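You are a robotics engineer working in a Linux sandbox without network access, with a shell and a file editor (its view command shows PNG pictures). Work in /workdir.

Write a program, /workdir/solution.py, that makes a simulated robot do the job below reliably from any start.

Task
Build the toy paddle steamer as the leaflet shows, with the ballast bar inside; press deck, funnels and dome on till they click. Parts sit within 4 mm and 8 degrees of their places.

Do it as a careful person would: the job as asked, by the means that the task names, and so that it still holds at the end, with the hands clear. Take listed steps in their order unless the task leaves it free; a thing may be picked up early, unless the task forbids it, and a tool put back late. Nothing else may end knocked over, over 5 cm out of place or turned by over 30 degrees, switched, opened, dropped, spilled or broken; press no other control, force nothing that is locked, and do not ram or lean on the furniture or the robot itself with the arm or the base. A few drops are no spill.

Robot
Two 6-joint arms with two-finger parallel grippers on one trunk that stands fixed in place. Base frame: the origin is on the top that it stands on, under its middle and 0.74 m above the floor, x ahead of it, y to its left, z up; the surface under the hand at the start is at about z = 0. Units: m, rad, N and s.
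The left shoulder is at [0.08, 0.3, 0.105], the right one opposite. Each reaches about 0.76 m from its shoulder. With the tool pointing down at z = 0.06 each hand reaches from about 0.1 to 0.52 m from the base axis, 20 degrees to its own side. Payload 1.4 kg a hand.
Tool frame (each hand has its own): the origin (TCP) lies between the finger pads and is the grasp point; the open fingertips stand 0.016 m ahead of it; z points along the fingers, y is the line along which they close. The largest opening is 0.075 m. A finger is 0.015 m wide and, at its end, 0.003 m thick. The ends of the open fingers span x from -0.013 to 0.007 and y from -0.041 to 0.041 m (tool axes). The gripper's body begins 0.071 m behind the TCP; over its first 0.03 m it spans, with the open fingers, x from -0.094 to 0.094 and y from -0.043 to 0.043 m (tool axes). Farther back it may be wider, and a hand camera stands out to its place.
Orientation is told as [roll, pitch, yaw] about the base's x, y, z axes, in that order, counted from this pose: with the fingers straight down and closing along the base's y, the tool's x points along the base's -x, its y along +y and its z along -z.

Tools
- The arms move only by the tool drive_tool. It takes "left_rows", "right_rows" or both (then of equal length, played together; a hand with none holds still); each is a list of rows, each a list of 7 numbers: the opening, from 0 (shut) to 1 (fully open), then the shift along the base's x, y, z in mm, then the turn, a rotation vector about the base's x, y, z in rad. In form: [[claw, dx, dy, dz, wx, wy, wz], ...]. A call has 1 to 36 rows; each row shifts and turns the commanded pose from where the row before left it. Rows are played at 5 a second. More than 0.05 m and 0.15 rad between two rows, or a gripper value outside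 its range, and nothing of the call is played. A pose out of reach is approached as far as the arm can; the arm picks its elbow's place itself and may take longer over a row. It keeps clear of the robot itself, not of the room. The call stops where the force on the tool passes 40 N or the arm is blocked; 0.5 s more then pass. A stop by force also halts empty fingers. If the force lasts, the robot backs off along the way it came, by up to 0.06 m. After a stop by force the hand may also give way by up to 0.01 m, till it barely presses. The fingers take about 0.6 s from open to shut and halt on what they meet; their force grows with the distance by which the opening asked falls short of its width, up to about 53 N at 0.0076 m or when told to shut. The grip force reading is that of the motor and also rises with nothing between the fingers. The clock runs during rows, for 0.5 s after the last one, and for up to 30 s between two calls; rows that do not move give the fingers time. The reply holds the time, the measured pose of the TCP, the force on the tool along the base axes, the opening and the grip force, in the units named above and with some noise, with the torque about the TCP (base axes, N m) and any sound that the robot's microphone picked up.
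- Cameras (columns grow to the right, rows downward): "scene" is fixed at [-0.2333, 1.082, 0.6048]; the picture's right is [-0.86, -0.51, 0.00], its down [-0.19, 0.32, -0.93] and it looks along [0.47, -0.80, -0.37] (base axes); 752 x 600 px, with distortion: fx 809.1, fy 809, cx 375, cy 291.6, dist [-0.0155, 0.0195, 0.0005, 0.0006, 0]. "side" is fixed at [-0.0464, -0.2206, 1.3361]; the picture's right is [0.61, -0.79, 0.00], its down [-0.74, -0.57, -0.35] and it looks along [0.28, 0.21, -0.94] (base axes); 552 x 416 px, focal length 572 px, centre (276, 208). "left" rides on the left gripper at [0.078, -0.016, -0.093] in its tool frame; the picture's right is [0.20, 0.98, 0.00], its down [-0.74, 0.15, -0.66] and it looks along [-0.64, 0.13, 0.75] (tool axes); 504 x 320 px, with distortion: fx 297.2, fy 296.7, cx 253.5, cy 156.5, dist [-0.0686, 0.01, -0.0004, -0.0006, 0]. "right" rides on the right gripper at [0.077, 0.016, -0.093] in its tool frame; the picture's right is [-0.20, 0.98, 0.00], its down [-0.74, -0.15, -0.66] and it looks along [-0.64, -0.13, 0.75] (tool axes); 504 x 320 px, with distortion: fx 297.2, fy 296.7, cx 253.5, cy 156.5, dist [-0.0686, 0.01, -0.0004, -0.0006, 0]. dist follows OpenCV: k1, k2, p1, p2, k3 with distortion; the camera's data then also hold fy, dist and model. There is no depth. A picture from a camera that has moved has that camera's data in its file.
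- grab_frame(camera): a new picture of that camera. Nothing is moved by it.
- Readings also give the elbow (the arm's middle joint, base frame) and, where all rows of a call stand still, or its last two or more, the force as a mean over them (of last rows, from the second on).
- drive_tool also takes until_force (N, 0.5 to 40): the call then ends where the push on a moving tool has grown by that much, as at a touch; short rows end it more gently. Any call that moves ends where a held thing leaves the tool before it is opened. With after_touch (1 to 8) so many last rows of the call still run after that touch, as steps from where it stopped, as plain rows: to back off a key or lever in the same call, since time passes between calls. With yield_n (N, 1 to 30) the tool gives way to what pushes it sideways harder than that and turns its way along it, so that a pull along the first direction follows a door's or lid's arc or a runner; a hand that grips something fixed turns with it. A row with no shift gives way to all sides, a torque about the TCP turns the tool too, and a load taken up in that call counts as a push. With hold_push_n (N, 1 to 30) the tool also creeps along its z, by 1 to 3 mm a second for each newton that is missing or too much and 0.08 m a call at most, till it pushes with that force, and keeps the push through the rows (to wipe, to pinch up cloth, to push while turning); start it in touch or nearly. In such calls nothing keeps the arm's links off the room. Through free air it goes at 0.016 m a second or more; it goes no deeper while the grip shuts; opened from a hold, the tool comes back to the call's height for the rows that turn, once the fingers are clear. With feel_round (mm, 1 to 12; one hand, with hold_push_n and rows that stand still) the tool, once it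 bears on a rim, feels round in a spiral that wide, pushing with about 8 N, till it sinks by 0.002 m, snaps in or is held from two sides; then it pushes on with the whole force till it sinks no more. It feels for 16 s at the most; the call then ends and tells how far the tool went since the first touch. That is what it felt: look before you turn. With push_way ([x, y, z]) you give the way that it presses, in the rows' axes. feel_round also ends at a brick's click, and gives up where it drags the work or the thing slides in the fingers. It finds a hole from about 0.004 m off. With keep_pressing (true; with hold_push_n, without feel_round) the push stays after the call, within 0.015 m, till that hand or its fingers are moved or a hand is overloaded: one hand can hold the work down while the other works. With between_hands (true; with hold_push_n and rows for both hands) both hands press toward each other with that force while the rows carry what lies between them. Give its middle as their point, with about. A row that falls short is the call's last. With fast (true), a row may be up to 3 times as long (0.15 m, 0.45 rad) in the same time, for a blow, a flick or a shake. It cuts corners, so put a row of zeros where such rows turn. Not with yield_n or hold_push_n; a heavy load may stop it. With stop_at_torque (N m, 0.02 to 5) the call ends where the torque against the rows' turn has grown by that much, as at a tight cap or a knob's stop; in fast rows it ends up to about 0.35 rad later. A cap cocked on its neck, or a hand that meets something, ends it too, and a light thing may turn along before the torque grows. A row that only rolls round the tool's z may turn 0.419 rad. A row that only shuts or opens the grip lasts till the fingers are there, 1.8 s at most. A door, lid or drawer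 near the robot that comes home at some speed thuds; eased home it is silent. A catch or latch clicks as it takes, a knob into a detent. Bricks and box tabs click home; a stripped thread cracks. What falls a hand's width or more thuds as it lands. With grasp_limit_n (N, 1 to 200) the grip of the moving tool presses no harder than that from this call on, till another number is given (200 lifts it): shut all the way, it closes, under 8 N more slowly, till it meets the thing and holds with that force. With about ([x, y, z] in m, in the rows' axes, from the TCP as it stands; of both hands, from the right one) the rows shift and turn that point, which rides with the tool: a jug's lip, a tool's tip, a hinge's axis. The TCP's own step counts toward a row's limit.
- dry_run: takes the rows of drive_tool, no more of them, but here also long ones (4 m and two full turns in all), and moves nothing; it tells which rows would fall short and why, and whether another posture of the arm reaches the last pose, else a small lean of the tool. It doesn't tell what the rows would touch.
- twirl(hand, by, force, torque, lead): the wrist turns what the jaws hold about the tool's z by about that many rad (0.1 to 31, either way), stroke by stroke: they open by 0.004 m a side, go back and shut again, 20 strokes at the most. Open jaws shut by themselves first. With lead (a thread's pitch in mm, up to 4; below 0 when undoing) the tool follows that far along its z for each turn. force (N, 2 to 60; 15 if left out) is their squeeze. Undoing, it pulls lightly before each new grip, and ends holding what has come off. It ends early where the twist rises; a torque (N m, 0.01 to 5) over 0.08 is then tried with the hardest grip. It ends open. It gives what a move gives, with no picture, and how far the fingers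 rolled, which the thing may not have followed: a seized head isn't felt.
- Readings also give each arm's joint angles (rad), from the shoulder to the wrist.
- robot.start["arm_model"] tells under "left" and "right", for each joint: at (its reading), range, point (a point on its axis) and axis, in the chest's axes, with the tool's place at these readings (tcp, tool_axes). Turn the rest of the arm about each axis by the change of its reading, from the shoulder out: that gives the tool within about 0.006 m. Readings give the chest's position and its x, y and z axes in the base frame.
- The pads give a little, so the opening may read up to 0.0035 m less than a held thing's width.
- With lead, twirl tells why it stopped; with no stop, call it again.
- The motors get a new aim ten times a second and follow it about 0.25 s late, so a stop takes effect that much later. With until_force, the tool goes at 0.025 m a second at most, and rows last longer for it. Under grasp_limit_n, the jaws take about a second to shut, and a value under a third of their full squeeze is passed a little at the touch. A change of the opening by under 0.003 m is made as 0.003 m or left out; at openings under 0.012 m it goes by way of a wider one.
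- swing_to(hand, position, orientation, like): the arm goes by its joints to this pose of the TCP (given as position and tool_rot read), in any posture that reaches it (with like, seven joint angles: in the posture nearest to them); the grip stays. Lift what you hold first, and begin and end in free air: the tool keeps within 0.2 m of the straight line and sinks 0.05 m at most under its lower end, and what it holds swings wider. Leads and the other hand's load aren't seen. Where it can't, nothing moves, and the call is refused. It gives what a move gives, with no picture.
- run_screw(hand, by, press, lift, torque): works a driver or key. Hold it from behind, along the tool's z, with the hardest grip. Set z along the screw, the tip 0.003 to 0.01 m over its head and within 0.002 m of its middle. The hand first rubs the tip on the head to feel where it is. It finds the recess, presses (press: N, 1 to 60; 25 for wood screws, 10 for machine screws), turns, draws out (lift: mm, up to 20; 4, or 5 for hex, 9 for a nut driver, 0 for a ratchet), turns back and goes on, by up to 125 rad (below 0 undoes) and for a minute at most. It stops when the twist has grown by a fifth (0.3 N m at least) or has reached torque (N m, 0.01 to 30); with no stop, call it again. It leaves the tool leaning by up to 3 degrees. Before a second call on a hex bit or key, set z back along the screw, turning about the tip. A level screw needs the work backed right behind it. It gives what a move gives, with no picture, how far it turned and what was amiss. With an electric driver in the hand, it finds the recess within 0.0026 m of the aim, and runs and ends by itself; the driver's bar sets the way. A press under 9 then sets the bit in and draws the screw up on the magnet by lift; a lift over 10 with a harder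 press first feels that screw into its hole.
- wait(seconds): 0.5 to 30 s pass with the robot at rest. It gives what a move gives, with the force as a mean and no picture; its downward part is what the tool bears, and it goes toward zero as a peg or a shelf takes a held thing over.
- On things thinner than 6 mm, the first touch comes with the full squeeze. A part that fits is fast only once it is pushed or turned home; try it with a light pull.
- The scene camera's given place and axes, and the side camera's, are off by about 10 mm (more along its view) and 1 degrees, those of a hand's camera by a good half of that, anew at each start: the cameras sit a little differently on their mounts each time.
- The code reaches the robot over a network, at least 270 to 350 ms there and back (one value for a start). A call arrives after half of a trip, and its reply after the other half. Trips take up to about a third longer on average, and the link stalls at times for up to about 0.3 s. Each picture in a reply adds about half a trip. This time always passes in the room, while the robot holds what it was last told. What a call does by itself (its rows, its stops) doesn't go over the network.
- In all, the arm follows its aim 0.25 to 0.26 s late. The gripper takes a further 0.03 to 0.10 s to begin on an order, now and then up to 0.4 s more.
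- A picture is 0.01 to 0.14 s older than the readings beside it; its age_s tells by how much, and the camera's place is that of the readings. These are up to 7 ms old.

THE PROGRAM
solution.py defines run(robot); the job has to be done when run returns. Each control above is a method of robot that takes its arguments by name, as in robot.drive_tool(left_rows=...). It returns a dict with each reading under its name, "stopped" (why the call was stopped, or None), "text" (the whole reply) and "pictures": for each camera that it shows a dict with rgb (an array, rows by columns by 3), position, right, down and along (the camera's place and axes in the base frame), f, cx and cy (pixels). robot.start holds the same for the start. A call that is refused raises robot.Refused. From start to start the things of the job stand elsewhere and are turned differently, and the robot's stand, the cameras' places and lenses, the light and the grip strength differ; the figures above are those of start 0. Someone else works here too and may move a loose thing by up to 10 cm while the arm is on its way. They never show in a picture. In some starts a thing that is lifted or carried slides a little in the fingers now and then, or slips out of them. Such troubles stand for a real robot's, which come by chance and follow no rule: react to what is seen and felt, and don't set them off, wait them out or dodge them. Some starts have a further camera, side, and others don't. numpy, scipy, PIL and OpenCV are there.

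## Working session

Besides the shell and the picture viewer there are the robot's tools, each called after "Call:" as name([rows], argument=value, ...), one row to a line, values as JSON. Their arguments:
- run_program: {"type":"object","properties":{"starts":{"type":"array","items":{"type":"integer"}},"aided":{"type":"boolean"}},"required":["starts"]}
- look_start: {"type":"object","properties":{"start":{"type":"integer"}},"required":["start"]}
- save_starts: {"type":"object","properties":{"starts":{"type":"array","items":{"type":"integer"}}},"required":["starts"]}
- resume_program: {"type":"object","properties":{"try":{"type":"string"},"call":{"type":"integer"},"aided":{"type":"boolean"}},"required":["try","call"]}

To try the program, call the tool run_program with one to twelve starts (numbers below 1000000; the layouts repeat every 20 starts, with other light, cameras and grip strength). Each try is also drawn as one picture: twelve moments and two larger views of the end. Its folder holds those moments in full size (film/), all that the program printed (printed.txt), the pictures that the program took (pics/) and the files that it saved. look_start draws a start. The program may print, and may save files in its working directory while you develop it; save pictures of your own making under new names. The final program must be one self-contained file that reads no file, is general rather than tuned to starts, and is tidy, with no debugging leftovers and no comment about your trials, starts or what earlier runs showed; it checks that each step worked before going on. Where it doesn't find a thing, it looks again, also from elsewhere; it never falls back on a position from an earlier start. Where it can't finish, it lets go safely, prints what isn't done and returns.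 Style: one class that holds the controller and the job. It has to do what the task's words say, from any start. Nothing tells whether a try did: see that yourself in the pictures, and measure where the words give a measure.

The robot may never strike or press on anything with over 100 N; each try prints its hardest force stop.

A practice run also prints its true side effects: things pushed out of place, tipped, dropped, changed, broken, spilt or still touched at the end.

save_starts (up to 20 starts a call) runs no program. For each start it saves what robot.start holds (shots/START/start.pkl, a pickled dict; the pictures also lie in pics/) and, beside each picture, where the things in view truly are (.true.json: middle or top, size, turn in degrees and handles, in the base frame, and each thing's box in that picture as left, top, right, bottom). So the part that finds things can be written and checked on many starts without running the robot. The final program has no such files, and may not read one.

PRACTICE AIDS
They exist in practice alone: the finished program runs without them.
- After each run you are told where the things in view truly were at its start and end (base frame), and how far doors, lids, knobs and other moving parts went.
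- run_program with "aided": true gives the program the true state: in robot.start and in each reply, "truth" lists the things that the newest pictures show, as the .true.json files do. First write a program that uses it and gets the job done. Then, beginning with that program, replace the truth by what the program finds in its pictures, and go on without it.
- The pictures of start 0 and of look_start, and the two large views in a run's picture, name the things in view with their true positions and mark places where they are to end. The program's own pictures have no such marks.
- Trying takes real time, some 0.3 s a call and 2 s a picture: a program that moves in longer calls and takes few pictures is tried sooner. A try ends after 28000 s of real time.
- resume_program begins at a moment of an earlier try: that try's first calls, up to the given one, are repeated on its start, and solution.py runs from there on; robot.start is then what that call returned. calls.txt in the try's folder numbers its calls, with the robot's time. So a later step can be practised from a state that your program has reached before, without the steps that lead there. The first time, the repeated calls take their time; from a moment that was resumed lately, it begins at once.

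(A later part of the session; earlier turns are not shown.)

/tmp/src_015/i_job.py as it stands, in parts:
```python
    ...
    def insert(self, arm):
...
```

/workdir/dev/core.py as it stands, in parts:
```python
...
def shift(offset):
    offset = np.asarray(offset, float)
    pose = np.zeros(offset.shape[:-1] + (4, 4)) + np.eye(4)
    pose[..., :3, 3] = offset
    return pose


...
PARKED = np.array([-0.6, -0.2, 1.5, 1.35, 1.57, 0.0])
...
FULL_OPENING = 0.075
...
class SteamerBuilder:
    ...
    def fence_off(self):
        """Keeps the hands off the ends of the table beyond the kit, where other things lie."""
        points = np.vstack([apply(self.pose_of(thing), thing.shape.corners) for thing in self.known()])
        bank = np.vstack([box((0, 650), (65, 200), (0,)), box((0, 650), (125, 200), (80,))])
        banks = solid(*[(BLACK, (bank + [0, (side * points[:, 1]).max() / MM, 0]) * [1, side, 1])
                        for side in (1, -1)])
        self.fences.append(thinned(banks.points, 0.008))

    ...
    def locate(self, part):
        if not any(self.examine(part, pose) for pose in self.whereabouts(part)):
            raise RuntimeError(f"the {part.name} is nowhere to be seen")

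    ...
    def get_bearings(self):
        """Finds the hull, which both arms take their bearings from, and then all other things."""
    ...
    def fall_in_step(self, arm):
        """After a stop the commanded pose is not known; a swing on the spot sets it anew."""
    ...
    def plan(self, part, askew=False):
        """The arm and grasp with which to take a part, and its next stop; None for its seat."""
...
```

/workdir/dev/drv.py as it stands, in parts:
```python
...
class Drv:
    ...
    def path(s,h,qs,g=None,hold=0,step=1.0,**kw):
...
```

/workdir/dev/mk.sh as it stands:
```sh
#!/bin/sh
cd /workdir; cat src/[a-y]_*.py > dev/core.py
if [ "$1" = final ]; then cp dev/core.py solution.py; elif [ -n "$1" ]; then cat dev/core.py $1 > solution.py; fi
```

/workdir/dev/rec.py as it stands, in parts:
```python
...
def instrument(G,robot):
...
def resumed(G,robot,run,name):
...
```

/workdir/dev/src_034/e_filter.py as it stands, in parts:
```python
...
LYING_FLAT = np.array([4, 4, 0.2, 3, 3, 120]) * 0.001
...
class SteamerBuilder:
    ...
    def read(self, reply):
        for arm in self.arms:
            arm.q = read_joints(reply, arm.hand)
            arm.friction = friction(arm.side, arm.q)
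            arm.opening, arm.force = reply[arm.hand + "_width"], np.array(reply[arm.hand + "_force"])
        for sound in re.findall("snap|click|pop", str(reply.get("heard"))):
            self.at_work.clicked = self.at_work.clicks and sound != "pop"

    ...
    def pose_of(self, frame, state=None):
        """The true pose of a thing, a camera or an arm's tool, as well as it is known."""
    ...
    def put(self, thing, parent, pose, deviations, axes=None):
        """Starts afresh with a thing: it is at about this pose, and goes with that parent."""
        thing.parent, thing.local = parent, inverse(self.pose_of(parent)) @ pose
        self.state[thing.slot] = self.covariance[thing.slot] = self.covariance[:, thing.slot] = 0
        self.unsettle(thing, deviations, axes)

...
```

View /workdir/v/m267.png

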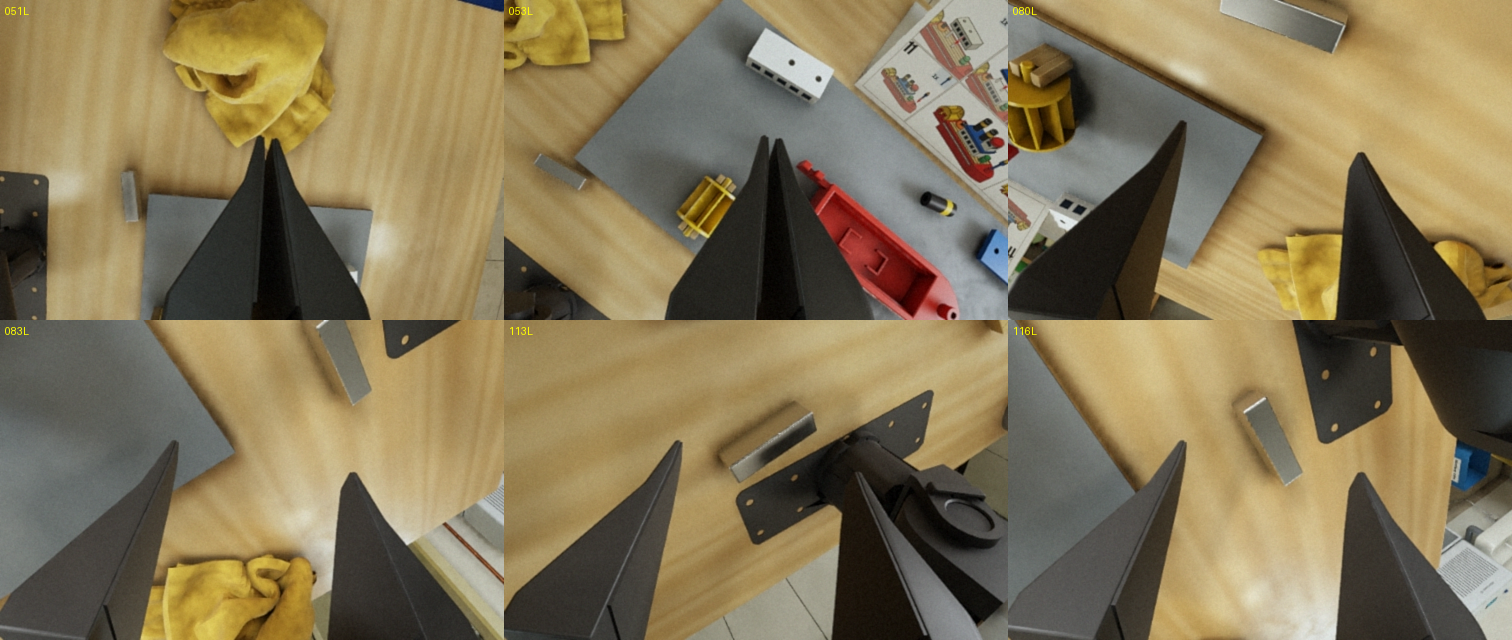

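```bash
cd /workdir && grep -n "^def \|^[A-Z_, ]* = " src/c_kit.py src/b_parts.py | cut -c1-170; sed -n '/^def item/,/^def /p' src/c_kit.py; sed -n '/^def grasps_of/,$p' src/c_kit.py; grep -n -A6 '"ballast bar"' src/c_kit.py; sed -n '/^def rows_for/,/^def /p;/^def subdivided/,/^def /p' src/a_geo.py
```

```text
src/c_kit.py:5:UPRIGHT, UPSIDE_DOWN = np.eye(4), turn(X, HALF)
src/c_kit.py:6:ON_SIDE, ON_OTHER_SIDE = turn(X, QUARTER), turn(X, -QUARTER)
src/c_kit.py:7:ROUND = turn(Z, np.arange(24) * np.pi / 12)
src/c_kit.py:8:ROUND_EITHER_WAY = np.vstack([ROUND, ROUND @ UPSIDE_DOWN])
src/c_kit.py:9:BOARD_TOP = 0.009
src/c_kit.py:10:BOARD_HALF = np.array([0.15, 0.36])
src/c_kit.py:11:LEDGES = BOARD_TOP + np.array([9, 39, 73]) * MM     # about the heights of the boat's floor, deck and roof
src/c_kit.py:14:def grip(centre, width, closing=UPRIGHT, short=0.0, cost=0.0, seats=True):
src/c_kit.py:23:def item(name, shape, rests=(UPRIGHT,), usual=1, twins=(UPRIGHT,), tips_from=(), grips=(), carrier=None,
src/c_kit.py:50:def grasps_of(part, askew):
src/c_kit.py:72:def foot_of(part, pose):
src/c_kit.py:78:def backed_off(part, tool):
src/c_kit.py:83:def leaflet_steps():
src/b_parts.py:11:def box(xs, ys, zs):
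src/b_parts.py:17:def lathe(profile, x=0.0, sides=32):
src/b_parts.py:24:def rod(radius, bottom, top, x=0.0):
src/b_parts.py:28:def peg(radius, bottom, top, x=0.0):
src/b_parts.py:32:def piece(paint, corners):
src/b_parts.py:51:def thinned(points, spacing):
src/b_parts.py:55:def solid(*painted):
src/b_parts.py:69:def hull_solid():
src/b_parts.py:89:def ring_solid(paint, radius, thickness):
src/b_parts.py:100:def trunk_solid():
src/b_parts.py:107:def finger_solid(opening):
def item(name, shape, rests=(UPRIGHT,), usual=1, twins=(UPRIGHT,), tips_from=(), grips=(), carrier=None,
         seat=(0, 0, 0), mouths=(0,), play=1.3, slant=None, weight=0.1, covers=None, pressed_at=None,
         sight=0.35, stand=None, bare=None):
    """One thing of the job.

    rests: the ways it can lie, of which the first `usual` are looked for first
    twins: the turns that leave it looking the same
    tips_from: slanted ways to put it down, from which it tips upright by itself
    carrier, seat: the part that takes it, and its place there
    mouths: the heights above its seat at which it has to find its way into a fit
    play: how far off to the side it may be there
    slant: for a part that goes into a pocket corner first, its slopes along x and y on the way in
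    weight: in N
    covers: the part that it shuts in
    pressed_at: for a part that has to click, where one of two fingertips can press it down
    sight: the highest slope (its sine) at which the camera should look while the part is put on
    stand: the holder in which it is handed out
    bare: its shape once it is out of a holder that hides some of it
    """
    return Record(name=name, shape=shape, rests=np.array(rests), usual=usual, twins=np.array(twins),
                  tips_from=tips_from, grips=grips, carrier=carrier, seat=shift(np.multiply(seat, MM)),
                  mouths=np.multiply(mouths, MM), play=play * MM, slant=slant, weight=weight,
                  covers=covers, sight=sight, stand=stand, in_stand=bool(stand), bare=bare or shape,
                  clicks=pressed_at is not None, pressed_at=np.multiply(pressed_at or 0, MM),
                  members=[name], grasps=None, tried_grasps=[], clicked=False, presses=0, tries=0)


def grasps_of(part, askew):
def grasps_of(part, askew):
    """All the ways to hold a part: poses of the tool in its frame, with widths and costs.

    With `askew`, there are also some whose jaws are not square to it, to get it out of a tight spot.
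    """
    own = cKDTree(part.shape.points)
    ways = (turn(Y, np.arange(36) * HALF / 18)[:, None] @ turn(Z, [0, HALF])).reshape(-1, 4, 4)
    found = []
    for hold in part.grips:
        closing = [hand_balls(hold.width + play) for play in (0.032, 0.017, 0.002)]
        centres, radii = map(np.concatenate, zip(*closing))
        for short, cost in [(0, 0), (0.0025, 0.15), (0.005, 0.8)]:
            tools = hold.frame @ ways @ shift(-PAD - [0, 0, hold.short + short])
            free = (own.query(apply(tools, centres))[0] > radii).all(axis=1)
            found += [(tool, hold.width, hold.cost + cost, hold.seats) for tool in tools[free]]
    if askew:
        found += [(tool @ skew, width + 0.002, cost + 1, False) for tool, width, cost, _ in found
                  for skew in shift(PAD) @ turn(X, [-0.22, 0.22]) @ shift(-PAD)]
    tools, widths, costs, seats = map(np.array, zip(*found))
    return Record(tools=tools, widths=widths, costs=costs, seats=seats)


def foot_of(part, pose):
    """The corners of a part that are lowest in that pose."""
    heights = apply(pose, part.shape.corners)[:, 2]
    return part.shape.corners[heights < heights.min() + MM]


def backed_off(part, tool):
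    """A grasp drawn back along the fingers till their tips are well clear of the part."""
    return tool @ shift([0, 0, apply(inverse(tool), part.shape.corners)[:, 2].min() - TIP[2] - 0.015])


def leaflet_steps():
    """The loose parts in the order in which the leaflet puts them on."""
    along_x, along_z = turn(Z, QUARTER), ON_SIDE

    ballast = item(
        "ballast bar", solid((STEEL, box(29.1, 9.1, 7.95))), [UPRIGHT, ON_SIDE], 2,
        twins=[UPRIGHT] + [turn(axis, HALF) for axis in (X, Y, Z)], tips_from=[turn(X, 0.44)],
        grips=[grip((0, 0, 0), 20, short=1), grip((0, 0, 0), 60, along_x, cost=0.5, seats=False),
               grip((0, 0, 0), 16, along_z, seats=False)]
        + [grip((x, 0, 0), width, closing, short=1, cost=2, seats=False)
           for x in (-13, 13) for width, closing in [(20, UPRIGHT), (16, along_z)]],
        carrier="hull", seat=(0, 0, 13.8), mouths=[7.5], slant=(0.07, 0.2), weight=1.5)

    wheel = item(
        "paddle wheel",
        solid((YELLOW, rod(24, 23, 26)), (YELLOW, rod(24, -26, -23)), (YELLOW, rod(4, -39.7, 39.7)),
              (BULK, rod(21, -23, 23))),
        [ON_SIDE, turn(X, 0.6)], twins=ROUND_EITHER_WAY,
        grips=[grip((0, 0, 0), 52, along_z, short=17), grip((0, 0, 24), 48, cost=1)],
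        carrier="hull", seat=(-124.1, 0, 33.5), mouths=[33, 13.2], play=1.5,
        stand=solid(*[(WOOD, box(15, (side * 28.5, side * 37), (0, 31))) for side in (1, -1)]))
    wheel.seat = wheel.seat @ ON_SIDE

    deck = item(
        "deck",
        solid((WOOD, box(86, 29, (0, 11))), (BLACK, peg(5.7, 11, 31.7, -69.2)),
              (WHITE, peg(3.9, 11, 61.2, -34)), (WHITE, peg(3.9, 11, 61.2, 6)),
              (WHITE, peg(3.9, 11, 24.1, 74.2))),
        [UPRIGHT, ON_SIDE, ON_OTHER_SIDE, *turn(X, [2.05, -2.05])],
        grips=[grip((6, 0, 40), 7.8, closing) for closing in ROUND[:12:2]]
        + [grip((0, 0, 5.5), 58, short=2.5, cost=1)],
        carrier="hull", seat=(0, 0, 29), mouths=[9], slant=(0.035, 0.13), weight=0.5,
        covers="ballast bar", pressed_at=(6, 15, 11))

    lifebuoy = item(
        "lifebuoy", ring_solid(ORANGE, 11.6, 5.1), twins=ROUND_EITHER_WAY,
        grips=[grip((0, 0, 0), 33.4, short=0.7)], carrier="deck", seat=(-69.2, 0, 16.1), mouths=[19])

    barrel = item(
        "barrel",
        solid((GREEN, lathe([(9.4, 0), (10.35, 4.4), (10.35, 21.6), (9.4, 26)])),
              (BLACK, rod(10.55, 4.9, 6.9)), (BLACK, rod(10.55, 19.1, 21.1)),
              (HOLE, rod(4.4, -0.05, 5))), [UPRIGHT, ON_SIDE, UPSIDE_DOWN], 2, ROUND,
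        grips=[grip((0, 0, 14), 20.4), grip((0, 0, 20), 20.4, cost=0.3)],
        carrier="deck", seat=(74.2, 0, 11), mouths=[12.5], sight=-0.4)

    cabin = item(
        "cabin",
        solid((WHITE, box(52, 23, (0, 27.8))), *[(HOLE, rod(4.3, -0.05, 27.85, x)) for x in (-39, 1)],
              *[(BLACK, box((x - 6.4, x + 6.4), 23.2, (7.8, 19.6))) for x in range(-38, 39, 19)]),
        [UPRIGHT, ON_SIDE, ON_OTHER_SIDE], tips_from=turn(X, [0.85, -0.85]),
        grips=[grip((0, 0, 14), 46), grip((0, 0, 14), 28, along_z)]
        + [grip((x, 0, 14), 46, cost=0.7) for x in (-25, 25)]
        + [grip((x, 0, 14), 46, cost=2, seats=False) for x in (-40, 40)],
        carrier="deck", seat=(5, 0, 11), mouths=[49.5])

    roof = item(
        "roof",
        solid((BLUE, box(55, 26, (0, 9))), *[(HOLE, rod(4.25, -0.05, 9.05, x)) for x in (-39, 1)],
              (BLUE, np.vstack([box((29.1, 42.9), 6.9, (9, 19.3)), box((30.6, 41.4), 5.4, (20.8,))]))),
        [UPRIGHT, turn(Y, -3.0)], tips_from=turn(Y, [1.2, -1.2, 1.35, -1.35]),
        grips=[grip((0, 0, 4.5), 52)] + [grip((x, 0, 4.5), 52, cost=0.7) for x in (-25, 25)],
        carrier="deck", seat=(5, 0, 39), mouths=[21.5], covers="cabin",
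        stand=solid((WOOD, box(48, 18, (0, 9.5)))))

    funnel = solid((BLACK, rod(10.9, 0, 43.8)), (YELLOW, rod(11.05, 26.8, 36)),
                   (HOLE, rod(4.2, -0.05, 5)), (HOLE, rod(6.9, 38, 43.85)))
    funnels = [item(name, funnel, [ON_SIDE, UPRIGHT, UPSIDE_DOWN], 1, ROUND,
                    grips=[grip((0, 0, 24), 22), grip((0, 0, 33), 22, cost=0.2)],
                    carrier="deck", seat=(x, 0, 48), mouths=[12.5], covers="roof",
                    pressed_at=(0, 7.5, 43.8))
               for name, x in [("rear funnel", -34), ("front funnel", 6)]]

    wheelhouse = item(
        "wheelhouse",
        solid((WHITE, box(15.9, 15.9, (0, 29.8))), (WHITE, peg(3.9, 29.8, 37.8)),
              (BLACK, box(11, 16.1, (17.3, 26.1))), (BLACK, box(16.1, 11, (17.3, 26.1))),
              (HOLE, box(7.5, 7.5, (-0.05, 5)))), [UPRIGHT, ON_SIDE, turn(X, 2.6)], twins=ROUND[::6],
        grips=[grip((0, 0, 16), 32)], carrier="roof", seat=(36, 0, 9), mouths=[11.5])

    dome = item(
        "dome",
        solid((RED, lathe([(18.9, 0), (18.9, 8.2), (13.5, 13), (7, 16.1), (1, 18.3)])),
              (HOLE, rod(4.3, -0.05, 5))),
        [UPRIGHT, UPSIDE_DOWN, turn(X, 2.8), ON_SIDE], twins=ROUND,
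        grips=[grip((0, 0, 5), 38, short=0.8)],
        carrier="wheelhouse", seat=(0, 0, 30), mouths=[7.5], pressed_at=(0, 7, 16))

    pole = [(BLUE, rod(3.7, 0, 52.6)), (BLUE, rod(7.7, 52.6, 65.6)),
            (YELLOW, lathe([(6, 65.6), (6, 75.1), (3, 79.8)]))]
    mast = item(
        "mast", solid(*pole, (BULK, rod(4.2, -0.3, 15.4))), [UPRIGHT, turn(X, QUARTER - 0.075)], twins=ROUND,
        grips=[grip((0, 0, 59), 15.4)], carrier="hull", seat=(118, 0, 37.7), mouths=[18], play=0.5,
        stand=solid((WOOD, rod(10, 0, 15.4))), bare=solid(*pole))

    return [ballast, wheel, deck, lifebuoy, barrel, cabin, roof, *funnels, wheelhouse, dome, mast]


88:        "ballast bar", solid((STEEL, box(29.1, 9.1, 7.95))), [UPRIGHT, ON_SIDE], 2,
89-        twins=[UPRIGHT] + [turn(axis, HALF) for axis in (X, Y, Z)], tips_from=[turn(X, 0.44)],
90-        grips=[grip((0, 0, 0), 20, short=1), grip((0, 0, 0), 60, along_x, cost=0.5, seats=False),
91-               grip((0, 0, 0), 16, along_z, seats=False)]
92-        + [grip((x, 0, 0), width, closing, short=1, cost=2, seats=False)
93-           for x in (-13, 13) for width, closing in [(20, UPRIGHT), (16, along_z)]],
94-        carrier="hull", seat=(0, 0, 13.8), mouths=[7.5], slant=(0.07, 0.2), weight=1.5)
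--
115:        covers="ballast bar", pressed_at=(6, 15, 11))
116-
117-    lifebuoy = item(
118-        "lifebuoy", ring_solid(ORANGE, 11.6, 5.1), twins=ROUND_EITHER_WAY,
119-        grips=[grip((0, 0, 0), 33.4, short=0.7)], carrier="deck", seat=(-69.2, 0, 16.1), mouths=[19])
120-
121-    barrel = item(
def rows_for(side, path, claw):
    """The rows of a call that lead the commanded pose along a path of joint angles."""
    poses = forward(side, np.array(path))
    poses[:, :3, 3] = poses[:, :3, 3].round(4)      # the robot counts in tenths of a millimetre
    return [[float(claw), *(step[:3] / MM).tolist(), *step[3:].tolist()] for step in steps_between(poses)]


def subdivided(postures, stride):
def subdivided(postures, stride):
    """A path of joint angles, filled in with steps no longer than `stride`."""
    legs = [np.linspace(a, b, int(norm(b - a) / stride) + 2)[1:] for a, b in zip(postures, postures[1:])]
    return np.vstack([postures[0], *legs])


def straight(start, end, stride):
```

```bash
cd /workdir && cat dev/rec.py; ls dev | tr '\n' ' '; grep -h -i "fall short" runs/0[23]*/log.txt | cut -c1-330 | tail -5
```

```text
"""dev only: logging + snapshots"""
import pickle,time,traceback,numpy as np,functools,os
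np.set_printoptions(precision=1,suppress=True,linewidth=200)
class Rob:
    def __init__(s,r,log): s.r=r;s.start=r.start;s.Refused=r.Refused;s.n=0;s.log=log;s.truth={};s.calls=[];s.t=0;s.upd(r.start)
    def upd(s,r):
        f=[t for t in r.get('truth') or [] if t['name']=='toy funnel']
        for t in r.get('truth') or []: s.truth[t['name']]=[t]
        if f:s.truth['toy funnel']=f
    def __getattr__(s,name):
        def call(**kw):
            s.n+=1;r=getattr(s.r,name)(**kw);s.upd(r);s.t=r.get('t',s.t);s.last=r
            s.calls.append((s.n,name,kw,{k:v for k,v in r.items() if k not in('pictures','text')}))
            if name=='dry_run':
                if 'every row' not in r['text']:s.log('   dry',s.n,__import__('re').sub(r'(\d+, ){3,}','.. ',r['text'])[:130])
            elif name!='grab_frame':
                s.st=r
                ex=[l for l in r['text'].split('\n') if not l.startswith(('left','right','chest','t:','truth'))]
                if ex or r.get('stopped'):s.log('   !!',s.n,r.get('stopped'),ex)
            return r
        return call
def snap(b):
    nm=lambda f:None if f is None else getattr(f,'name',None) or f.hand
    return dict(state=b.state.copy(),cov=b.covariance.astype(np.float64),things={t.name:dict(parent=nm(t.parent),**{k:v for k,v in vars(t).items() if k in('local','seen','clicked','presses','tries','tried_grasps')},nostand=not t.in_stand) for t in b.things},
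      arms=[{k:(nm(v) if k=='load' else np.copy(v) if isinstance(v,np.ndarray) else v) for k,v in vars(a).items() if k not in('camera','fingers','parent')} for a in b.arms],
      fixtures=[([(p.paint,p.corners*1000) for p in s.pieces],T) for s,T in b.fixtures],leaflet=getattr(b,'leaflet',None))
def restore(b,S,G):
    by={t.name:t for t in b.things};by.update({a.hand:a for a in b.arms});by[None]=None
    b.state=S['state'].copy();b.covariance=S['cov'].astype(float)
    for t in b.things:
        d=dict(S['things'][t.name]);d['parent']=by[d['parent']]
        if d.pop('nostand'):t.in_stand=False;t.shape=t.bare
        if 'failed_grasps' in d:d['tried_grasps']=d.pop('failed_grasps')
        vars(t).update(d)
    for a,d in zip(b.arms,S['arms']):vars(a).update({k:np.copy(v) if isinstance(v,np.ndarray) else v for k,v in d.items()});a.load=by[d['load']];a.friction=G['friction'](a.side,a.q)
    if len(b.fixtures)!=len(S['fixtures']):b.fixtures=[(G['solid'](*p),T) for p,T in S['fixtures']]
    b.leaflet=S['leaflet']
    if hasattr(b,'undone') and b.undone():b.at_work=b.undone()[0]
    if b.board.local is not None and not getattr(b,"_f",0):b.fence_off();b._f=1
TN={'hull':'toy hull','deck':'toy deck','cabin':'toy cabin','roof':'cabin roof','wheelhouse':'toy wheelhouse','rear funnel':'toy funnel','front funnel':'toy funnel','dome':'wheelhouse dome','barrel':'toy barrel','lifebuoy':'toy lifebuoy','mast':'toy mast'}
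def instrument(G,robot):
    f=open('log.txt','w');t0=time.time()
    def log(*a): print(*a,file=f,flush=True)
    import ctypes;libc=ctypes.CDLL('libc.so.6');libc.mallopt(-3,1<<20)
    held=[]
    def gate(take):
        import fcntl,select
        if not take:
            for x in held:x.close()
            held.clear();libc.malloc_trim(0)
        while take and not held:
            for k in range(7):
                x=open('/tmp/gate%d'%k,'a')
                try:fcntl.flock(x,fcntl.LOCK_EX|fcntl.LOCK_NB);held.append(x);break
                except OSError:x.close()
            else:select.select([],[],[],3)
    R=Rob(robot,log);B=G['SteamerBuilder'];depth=[0];os.makedirs('snap',exist_ok=True)
    pickle.dump({k:({h:v[h] for h in('left','right') if h in v} if k=='pictures' else v) for k,v in robot.start.items()},open('snap/start.pkl','wb'))
    inv,vec,norm=G['inverse'],G['vector_of'],G['norm']
    def nm(x):
        if isinstance(x,(int,float)):return '%.4g'%x
        return getattr(x,'name',None) or getattr(x,'hand',None) or ''
    def tru(b,t):
        c=b.centre_of(t);L=R.truth.get(TN.get(t.name,t.name))
        if not L:return ''
        x=min(L,key=lambda x:norm(c-x['centre']));return 'truth %s y%d t%d est-true %s'%(np.array(x['centre'])*1000,x['yaw'],x['tilt'],(c-x['centre'])*1000)
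    def where(b,t):
        if t.local is None:return 'unknown'
        T=b.pose_of(t);return '%s y%.0f t%.0f %s'%(b.centre_of(t)*1000,np.degrees(np.arctan2(T[1,0],T[0,0])),np.degrees(np.arccos(np.clip(T[2,2],-1,1))),tru(b,t))
    def miss(b,arm,tool): return G['steps_between'](np.array([tool,b.pose_of(arm)]))[0]*1000
    def force(arm): return 'F%s w%.1f'%(np.array(R.st[arm.hand+'_force']),R.st[arm.hand+'_width']*1000)
    def after_look(b,r,arm,*a,**k):
        o=' '.join('%s%s:%.2f/%.0f/%d'%('' if t.seen else '!',t.name.split()[-1][:6],t.fit.share,t.fit.surprise,t.fit.length) for t in b.things if t.seen is not None)
        if arm.load:
            T=b.relative(arm,arm.load);c=arm.load.shape.centre
            o+=' | inhand %s %s'%((G['point_of'](T,c)-G['point_of'](b._hold,c))*1000,vec(T@inv(b._hold))[3:]*1000)
            if arm.load.carrier.local is not None:o+=' off %s %.0f'%(b.off_seat(arm.load)[0]*1000,b.off_seat(arm.load)[1]*1000)
        return o
    def after_plan(b,r,part,*a,**k):
        T=b.pose_of(part)@r.tool
        return '%s cost %.2f w%.0f tilt %.0f stop %s'%(r.arm.hand,r.cost,r.width*1000,np.degrees(np.arccos(-T[2,2])),None if r.stop is None else (r.stop[:3,3]*1000,round(r.stop[2,2],1)))
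    AFTER=dict(look=after_look,plan=after_plan,
      examine=lambda b,r,part,*a,**k:'%s %s'%(r,where(b,part)),
      recognise=lambda b,r,*a,**k:' '.join('%.2f:%.0f%s@%d,%d'%(x.share,x.evidence,'' if x.deviations is G['LYING_FLAT'] else 't',*x.pose[:2,3]*1000) for x in r[:4]),
      line_up=lambda b,r,arm,q,*a,**k:'miss %s'%miss(b,arm,b.tool_at(arm,q)),
      sink=lambda b,r,arm,level=0:'%s left %.1f %s'%(r,(b.pose_of(arm)[2,3]-level)*1000,force(arm)),
      foot_error=lambda b,r,part,place:'%s turn %s %s'%(r*1000,vec(b.relative(part.carrier,part)@inv(place))[3:]*1000,tru(b,part)),
      shuffle=lambda b,r,arm,way,*a:'way %s off %s %s'%(way,b.off_seat(arm.load)[0]*1000,force(arm)),
      find_boat=lambda b,r,*a:'%s %s'%(r,where(b,b.hull)),
      glide=lambda b,r,arm,*T,**k:'miss %s %s'%(miss(b,arm,T[-1]),force(arm)),
      set_opening=lambda b,r,arm,*a,**k:force(arm)+' g%.0f'%R.st[arm.hand+'_grasp_force'],
      travel=lambda b,r,arm,q,*a,**k:'dq %s'%((arm.q-q)*1000).round(),
      inspect=lambda b,r,part,*a,**k:'%s off %s %.0f %s'%(r,b.off_seat(part)[0]*1000,b.off_seat(part)[1]*1000,where(b,part)) if part.local is not None else 'gone',
      drive=lambda b,r,arm,*a,**k:'%s %s'%(b.pose_of(arm)[:3,3]*1000,force(arm)))
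    stack=[]
    def wrap(name):
        fn=getattr(B,name)
        @functools.wraps(fn)
        def w(b,*a,**k):
            head=' '.join([name]+[nm(x) for x in a if nm(x)]);c0=time.process_time()
            quiet=name=='drive' and stack[-1:] not in(['press'],['shuffle']) or name=='travel' or name=='glide' and stack[-1:]==['line_up']
            if name not in AFTER:log(' '*len(stack)+'>',head,'#%d t=%.0f'%(R.n,R.t))
            if name in('mount','plan','pick_up','carry','press','let_go','recover'):pickle.dump(snap(b),open('snap/%s_%d.pkl'%(name,R.n),'wb'))
            if name=='look':S=snap(b);b._hold=getattr(a[0],'hold',None);S['skip']=nm(k.get('skip',a[1] if len(a)>1 else None))
            stack.append(name);n0=R.n
            if name in('survey','plan','mount'):gate(name=='survey')
            try:r=fn(b,*a,**k)
            except Exception as e:
                if not getattr(e,'told',0):log(' '*len(stack)+'EXC',head,repr(e));e.told=1
                raise
            finally:stack.pop()
            if name=='look':
                S['hand']=a[0].hand;S['pic']=R.last['pictures'][a[0].hand];S['truth']=R.last.get('truth');pickle.dump(S,open('snap/look_%d.pkl'%R.n,'wb'))
            if name in AFTER and not quiet:log(' '*len(stack)+head,'#%d%s'%(R.n,'x%d'%(R.n-n0) if R.n-n0>1 else ''),AFTER[name](b,r,*a,**k),*['[%.0fs]'%(time.process_time()-c0)]*(time.process_time()-c0>2))
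            return r
        setattr(B,name,w)
    for n in list(AFTER)+['mount','locate','pick_up','carry','press','let_go','survey','get_bearings','recover','fall_in_step','press_home','set_down','enter','edge_in','check_boat','put_aside','clear_off','find_parts']:
        if hasattr(B,n):wrap(n)
    b=B(R)
    def go(fn):
        try:fn(b)
        except Exception: log(''.join(l+'\n' for l in traceback.format_exc().split('\n') if 'solution.py' in l or 'Error' in l));print(traceback.format_exc()[-150:])
        finally:
            pickle.dump(R.calls,open('calls.pkl','wb'));print('calls',R.n,'real',round(time.time()-t0),'cpu',round(time.process_time()),'sim',R.t,'MB',__import__('resource').getrusage(0).ru_maxrss//1024)
    return b,go
def resumed(G,robot,run,name):
    now=robot.start;D=f'/workdir/runs/{run}/snap/'
    class P:
        start=pickle.load(open(D+'start.pkl','rb'))
        def __getattr__(s,n):return getattr(robot,n)
    b,go=instrument(G,P());restore(b,pickle.load(open(D+name+'.pkl','rb')),G);b.robot.upd(now);b.robot.st=now if 'left_width' in now else P.start
    b.robot.n=int(name.split('_')[-1]);b.by={t.name.split()[0]:t for t in b.things}
    for p in b.parts:
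        if any(a.load is p for a in b.arms):p.grasps=G['grasps_of'](p,False)
    return b,go
def which(robot):
    import glob
    o=[]
    for f in sorted(glob.glob('/workdir/runs/*/calls.pkl'),reverse=True)[:50]:
        C={c[0]:c[3] for c in pickle.load(open(f,'rb'))}
        for s in glob.glob(f.replace('calls.pkl','snap/*_*.pkl')):
            n=int(s[:-4].split('_')[-1]);c=C.get(n)
            if 'look_' in s or not c or 't' not in c:continue
            o.append((abs(c['t']-robot.start['t'])+sum(300*np.abs(np.subtract(c[k],robot.start[k])).sum() for k in('left_position','right_position') if k in c and k in robot.start),f.split('/')[3],os.path.basename(s)[:-4]))
    return min(o)[1:]
__pycache__ b1.py b2.py b3.py ba.py ba2.py baview.py boot.py cal0.py cal1.py cal2.py cal3.py cal4.py cl.py core.py core_032.py d1.py d2.py d3.py d4.py d5.py drops.txt drv.py dry23.pkl e1.py e2.py e3.py e4.py e5.py e6.py e7.py e8.py ed.py elb.py er.py ex1.py exm.py fd.py fing.pkl fing0.py fing1.py fp.py fr.py fr2.py fr3.py fr4.py fr5.py fr6.py fr7.py fr8.py fx.py fx0.pkl fx1.pkl fx2.py gl.py gt.py gt21.pkl gt23.pkl gt26.pkl gt27.pkl gt29.pkl gt30.pkl gt31.pkl gt33.pkl gt34.pkl gt37.pkl h1.py h2.py h3.py h4.py hu.py k1.pkl k1.py k2.py k3.py k4.py kin.py kin0.py lay.py lay2.py lean.py lean2.py lg.py lk.py m1.py m2.py m3.py m4.py m5.py mf.pkl mf.py mf0.py mk.sh mkr.sh mm.py mod0.py mont.py mv.py n1.py n2.py n3.py n4.py n5.py n6.py nj.py o1.py o2.py o3.py o4.py o5.py p1.py p1.txt p2.py p2.txt pl.py pl2.py pm.py q1.py q2.py q3.py q4.py q5.py q6.py q7.py q8.py q9.py r1.py r1b.py r2.py r3.py r4.py r5.py rb.py rec.py rt.py sh.sh sheet.py show.py sig.py solution_033.py solution_036.py src_018 src_021 src_023 src_024 src_025 src_026 src_027 src_029 src_030 src_031 src_032 src_034 sv.py t.py t1.py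 t121.py t2.py t3.py t4.py t5.py tail.py tail_cal.py tail_drop.py tail_dry.py tail_e.py tail_fr.py tail_ins.py tail_np.py taps.py tidy.py tr.py vis0.py viz.py wd.py wd1.txt wd2.txt zm.py zr.py    dry 73 left hand would fall short: row 13 (row 13: the arm would meet the robot's body; short by 0.007 m and 0.017 rad; another posture o
   dry 74 left hand would fall short: row 13 (row 13: the arm would meet the robot's body; short by 0.007 m and 0.017 rad; another posture o
   dry 75 left hand would fall short: row 13 (row 13: the arm would meet the robot's body; short by 0.007 m and 0.017 rad; another posture o
   dry 76 left hand would fall short: row 13 (row 13: the arm would meet the robot's body; short by 0.007 m and 0.017 rad; another posture o
   dry 77 left hand would fall short: row 13 (row 13: the arm would meet the robot's body; short by 0.007 m and 0.017 rad; another posture o
```

```bash
cd /workdir && cat > dev/tail_near.py <<'E'


def run(robot):
    import sys
    sys.path.insert(0, '/workdir/dev')
    import rec
    b, go = rec.instrument(globals(), robot)

    def job(b):
        b.get_bearings()
        b.fence_off()
        b.at_work = b.parts[0]
        b.locate(b.parts[0])
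        b.plan(b.parts[0])
    go(job)
E
sh dev/mk.sh dev/tail_near.py; cat dev/mkr.sh; cat dev/tail_dry.py; cat dev/pl.py
```

```text
#!/bin/sh
# mkr.sh tail run snap
cd /workdir; sh dev/mk.sh dev/$1; printf '\nRUN, SNAP = "%s", "%s"\n' $2 $3 >> solution.py


def run(robot):
    import pickle
    b = SteamerBuilder(robot)
    for arm in b.arms:
        b.follow(arm, [PARKED])
    rng = np.random.default_rng(0)
    out = []

    def ask(arm, q):
        path = np.linspace(arm.command, q, 31)
        rows = [[0.8, *(s[:3] / MM).tolist(), *s[3:].tolist()] for s in steps_between(forward(arm.side, path))]
        try:
            r = robot.dry_run(**{arm.hand + "_rows": rows})
        except robot.Refused as e:
            r = dict(text="REFUSED " + str(e))
        out.append((arm.side, path, {k: v for k, v in r.items() if k != "pictures"}))
        return r
    L, R = b.arms
    for arm, q in [(L, [0.414, -0.54, 2.501, 0.726, 1.418, -0.288]), (R, [1.045, -0.347, 2.431, 1.216, 1.642, -0.835]),
                   (R, [1.111, 0.938, 0.584, 1.497, 1.235, 0.2]), (R, [1.131, 0.709, 0.921, 1.317, 1.267, -1.643])]:
        r = ask(arm, np.array(q))
        print({k: v for k, v in r.items() if k != "pictures"})
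    for arm, count in ((L, 220), (R, 160)):
        done = 0
        while done < count:
            a, d = rng.uniform(-1.5, 1.2), rng.uniform(0.06, 0.2)
            tool = (shift([0.06 + d * np.cos(a), 0.3 + d * np.sin(a), rng.uniform(0.01, 0.07)])
                    @ motion(np.r_[0, 0, 0, rng.normal(0, 0.4, 2), 0]) @ turn(Z, rng.uniform(-HALF, HALF)) @ FINGERS_DOWN)
            q = backward(arm.side, tool)
            if (q < JOINT_LOW + 0.03).any() or (q > JOINT_HIGH - 0.03).any() or q[2] < 0.45 or q[0] > 1.65:
                continue
            c, r = hand_balls(0.06)
            if (apply(tool, c)[:, 2] - r).min() < 0:
                continue
            ask(arm, q)
            done += 1
    pickle.dump((out, [a.q for a in b.arms]), open("dry.pkl", "wb"))
"""plan from snapshots with a fake dry_run: pl.py run ..."""
from lk import *
np.set_printoptions(precision=2,suppress=True,linewidth=170)
import re
for run in sys.argv[1:]:
    seen=set();tot=0
    for m in re.finditer(r'plan ([a-z ]+) #(\d+)(?:x(\d+))? (\w+ cost ([\d.]+) w\d+ tilt \d+) stop (.)',open(f'../runs/{run}/log.txt').read()):
        name,n=m[1],int(m[2])-int(m[3] or 1)
        if name in seen:continue
        seen.add(name);b=state(run,'plan_%d'%n);p=b.by[name.split()[0]];t=time.time()
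        asked=[0];b.make_room_for=lambda arm:asked.append(1);b.robot.dry_run=lambda **k:dict(text='')
        try:r=b.plan(p);T=b.pose_of(p)@r.tool;new='%s cost %.2f w%.0f tilt %.0f'%(r.arm.hand,r.cost,r.width*1000,np.degrees(np.arccos(-T[2,2])))
        except RuntimeError as e:print(run,name,e,sum(asked),'%.1fs'%(time.time()-t));continue
        tot+=time.time()-t
        if abs(r.cost-float(m[5]))>.3 or sum(asked)>1:print(run[-2:],name,m[4],m[6]=='(','->',new,r.stop is not None,'own %.0f'%(b.own_room(r.arm,T,.05)*1000),'asked',sum(asked),'%.1fs'%(time.time()-t))
    print('  total %.0f'%tot)
```

Call:
run_program(starts=[267], aided=true)

```text
start 267: the program ran to its end; ended at 179 s after 63 calls; force stops 0; side effects: none; picture: runs/037_start267/film.png
truly, at the start (base frame, m): ballast bar middle [0.195, 0.387, 0.01], turned 99.0 degrees; paddle wheel middle [0.27, 0.229, 0.036], turned -90.0 degrees; toy cabin middle [0.474, 0.26, 0.023], turned 99.0 degrees; cabin roof middle [0.465, -0.17, 0.03], turned -90.0 degrees; toy wheelhouse middle [0.195, -0.179, 0.023], turned -169.0 degrees; toy lifebuoy middle [0.379, -0.338, 0.011], turned -13.0 degrees; toy barrel middle [0.292, -0.299, 0.022], turned 124.0 degrees; toy mast middle [0.275, -0.16, 0.049], turned -90.0 degrees; toy deck middle [0.201, 0.096, 0.038], turned -46.0 degrees; toy funnel middle [0.464, -0.02, 0.02], turned 169.0 degrees; toy funnel middle [0.334, -0.264, 0.02], turned -63.0 degrees; wheelhouse dome middle [0.503, -0.298, 0.018], turned 5.0 degrees; grey work board middle [0.365, 0.03, 0.02], turned -90.0 degrees; yellow t-shirt middle [0.324, 0.564, 0.032], its own corners (two of the hem, then the upper outer ends) [[0.235, 0.556, 0.002], [0.309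, 0.569, 0.001], [0.368, 0.466, 0.001], [0.265, 0.64, 0.001]], the middle of its top edge [0.411, 0.541, 0.002], 22% lying open; toy hull middle [0.345, 0.031, 0.037], turned -90.0 degrees; paddle steamer leaflet middle [0.624, -0.035, 0.133], turned -90.0 degrees
truly, at the end (base frame, m): ballast bar middle [0.195, 0.387, 0.01], turned 99.0 degrees; paddle wheel middle [0.27, 0.229, 0.036], turned -90.0 degrees; toy cabin middle [0.474, 0.26, 0.023], turned 99.0 degrees; cabin roof middle [0.465, -0.17, 0.03], turned -90.0 degrees; toy wheelhouse middle [0.195, -0.179, 0.023], turned -169.0 degrees; toy lifebuoy middle [0.379, -0.338, 0.011], turned -13.0 degrees; toy barrel middle [0.292, -0.299, 0.022], turned 124.0 degrees; toy mast middle [0.275, -0.16, 0.049], turned -90.0 degrees; toy deck middle [0.201, 0.096, 0.038], turned -46.0 degrees; toy funnel middle [0.464, -0.02, 0.02], turned 169.0 degrees; toy funnel middle [0.334, -0.264, 0.02], turned -63.0 degrees; wheelhouse dome middle [0.503, -0.298, 0.018], turned 5.0 degrees; yellow t-shirt middle [0.324, 0.564, 0.032], its own corners (two of the hem, then the upper outer ends) [[0.235, 0.556, 0.002], [0.309, 0.569, 0.001], [0.368, 0.466, 0.001], [0.265, 0.64, 0.001]], the middle of its top edge [0.411, 0.541, 0.002], 22% lying open; grey work board middle [0.365, 0.03, 0.02], turned -90.0 degrees; toy hull middle [0.345, 0.031, 0.037], turned -90.0 degrees
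calls 63 real 225 cpu 29 sim 174.7 MB 344
```

```bash
cd /workdir && ls runs/037_start267/snap | grep -v look; sed -n '/    def read(/,/    def /p' src/e_filter.py; cat > dev/tail_near.py <<'E'


def run(robot):
    import sys
    sys.path.insert(0, '/workdir/dev')
    import rec
    b, go = rec.resumed(globals(), robot, '037_start267', 'plan_62')

    def job(b):
        b.robot.n = 84
        b.read(robot.start)
        for arm in b.arms:
            arm.command, arm.claw = PARKED, 0.002 / FULL_OPENING
            b.fall_in_step(arm)
        bar = b.at_work = b.parts[0]
        b.put(bar, None, shift([-0.062, -0.019, 0]) @ b.pose_of(bar), LYING_FLAT)
        b.locate(bar)
        b.plan(bar)
    go(job)
E
sh dev/mk.sh dev/tail_near.py; sed -i "s/r\['text'\])\[:130\])/r['text'])[:260])/" dev/rec.py
```

```text
plan_62.pkl
start.pkl
    def read(self, reply):
        for arm in self.arms:
            arm.q = read_joints(reply, arm.hand)
            arm.friction = friction(arm.side, arm.q)
            arm.opening, arm.force = reply[arm.hand + "_width"], np.array(reply[arm.hand + "_force"])
        for sound in re.findall("snap|click|pop", str(reply.get("heard"))):
            self.at_work.clicked = self.at_work.clicks and sound != "pop"

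    def joint_errors(self, arm, state):
```

Call:
resume_program(try="036_start267", call=84, aided=true)

```text
start 267: the program ran to its end; ended at 319 s after 120 calls; force stops 0; side effects: none; picture: runs/038_start267/film.png
truly, at the start (base frame, m): ballast bar middle [0.195, 0.387, 0.01], turned 99.0 degrees; paddle wheel middle [0.27, 0.229, 0.036], turned -90.0 degrees; toy cabin middle [0.474, 0.26, 0.023], turned 99.0 degrees; cabin roof middle [0.465, -0.17, 0.03], turned -90.0 degrees; toy wheelhouse middle [0.195, -0.179, 0.023], turned -169.0 degrees; toy lifebuoy middle [0.379, -0.338, 0.011], turned -13.0 degrees; toy barrel middle [0.292, -0.299, 0.022], turned 124.0 degrees; toy mast middle [0.275, -0.16, 0.049], turned -90.0 degrees; toy deck middle [0.201, 0.096, 0.038], turned -46.0 degrees; toy funnel middle [0.464, -0.02, 0.02], turned 169.0 degrees; toy funnel middle [0.334, -0.264, 0.02], turned -63.0 degrees; wheelhouse dome middle [0.503, -0.298, 0.018], turned 5.0 degrees; grey work board middle [0.365, 0.03, 0.02], turned -90.0 degrees; yellow t-shirt middle [0.324, 0.564, 0.032], its own corners (two of the hem, then the upper outer ends) [[0.235, 0.556, 0.002], [0.309, 0.569, 0.001], [0.368, 0.466, 0.001], [0.265, 0.64, 0.001]], the middle of its top edge [0.411, 0.541, 0.002], 22% lying open; toy hull middle [0.345, 0.031, 0.037], turned -90.0 degrees; paddle steamer leaflet middle [0.624, -0.035, 0.133], turned -90.0 degrees
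truly, at the end (base frame, m): ballast bar middle [0.133, 0.368, 0.01], turned 99.0 degrees; paddle wheel middle [0.27, 0.229, 0.036], turned -90.0 degrees; toy cabin middle [0.474, 0.26, 0.023], turned 99.0 degrees; cabin roof middle [0.465, -0.17, 0.03], turned -90.0 degrees; toy wheelhouse middle [0.195, -0.179, 0.023], turned -169.0 degrees; toy lifebuoy middle [0.379, -0.338, 0.011], turned -13.0 degrees; toy barrel middle [0.292, -0.299, 0.022], turned 124.0 degrees; toy mast middle [0.275, -0.16, 0.049], turned -90.0 degrees; toy deck middle [0.201, 0.096, 0.038], turned -46.0 degrees; toy funnel middle [0.464, -0.02, 0.02], turned 169.0 degrees; toy funnel middle [0.334, -0.264, 0.02], turned -63.0 degrees; wheelhouse dome middle [0.503, -0.298, 0.018], turned 5.0 degrees; yellow t-shirt middle [0.324, 0.564, 0.032], its own corners (two of the hem, then the upper outer ends) [[0.235, 0.556, 0.002], [0.309, 0.569, 0.001], [0.368, 0.466, 0.001], [0.265, 0.64, 0.001]], the middle of its top edge [0.411, 0.541, 0.002], 22% lying open; grey work board middle [0.365, 0.03, 0.02], turned -90.0 degrees; toy hull middle [0.345, 0.031, 0.037], turned -90.0 degrees
File "solution.py", line 1883, in plan
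    raise RuntimeError(f"no hand can get at the {part.name}")
RuntimeError: no hand can get at the ballast bar

calls 204 real 112 cpu 22 sim 253.3 MB 190
```

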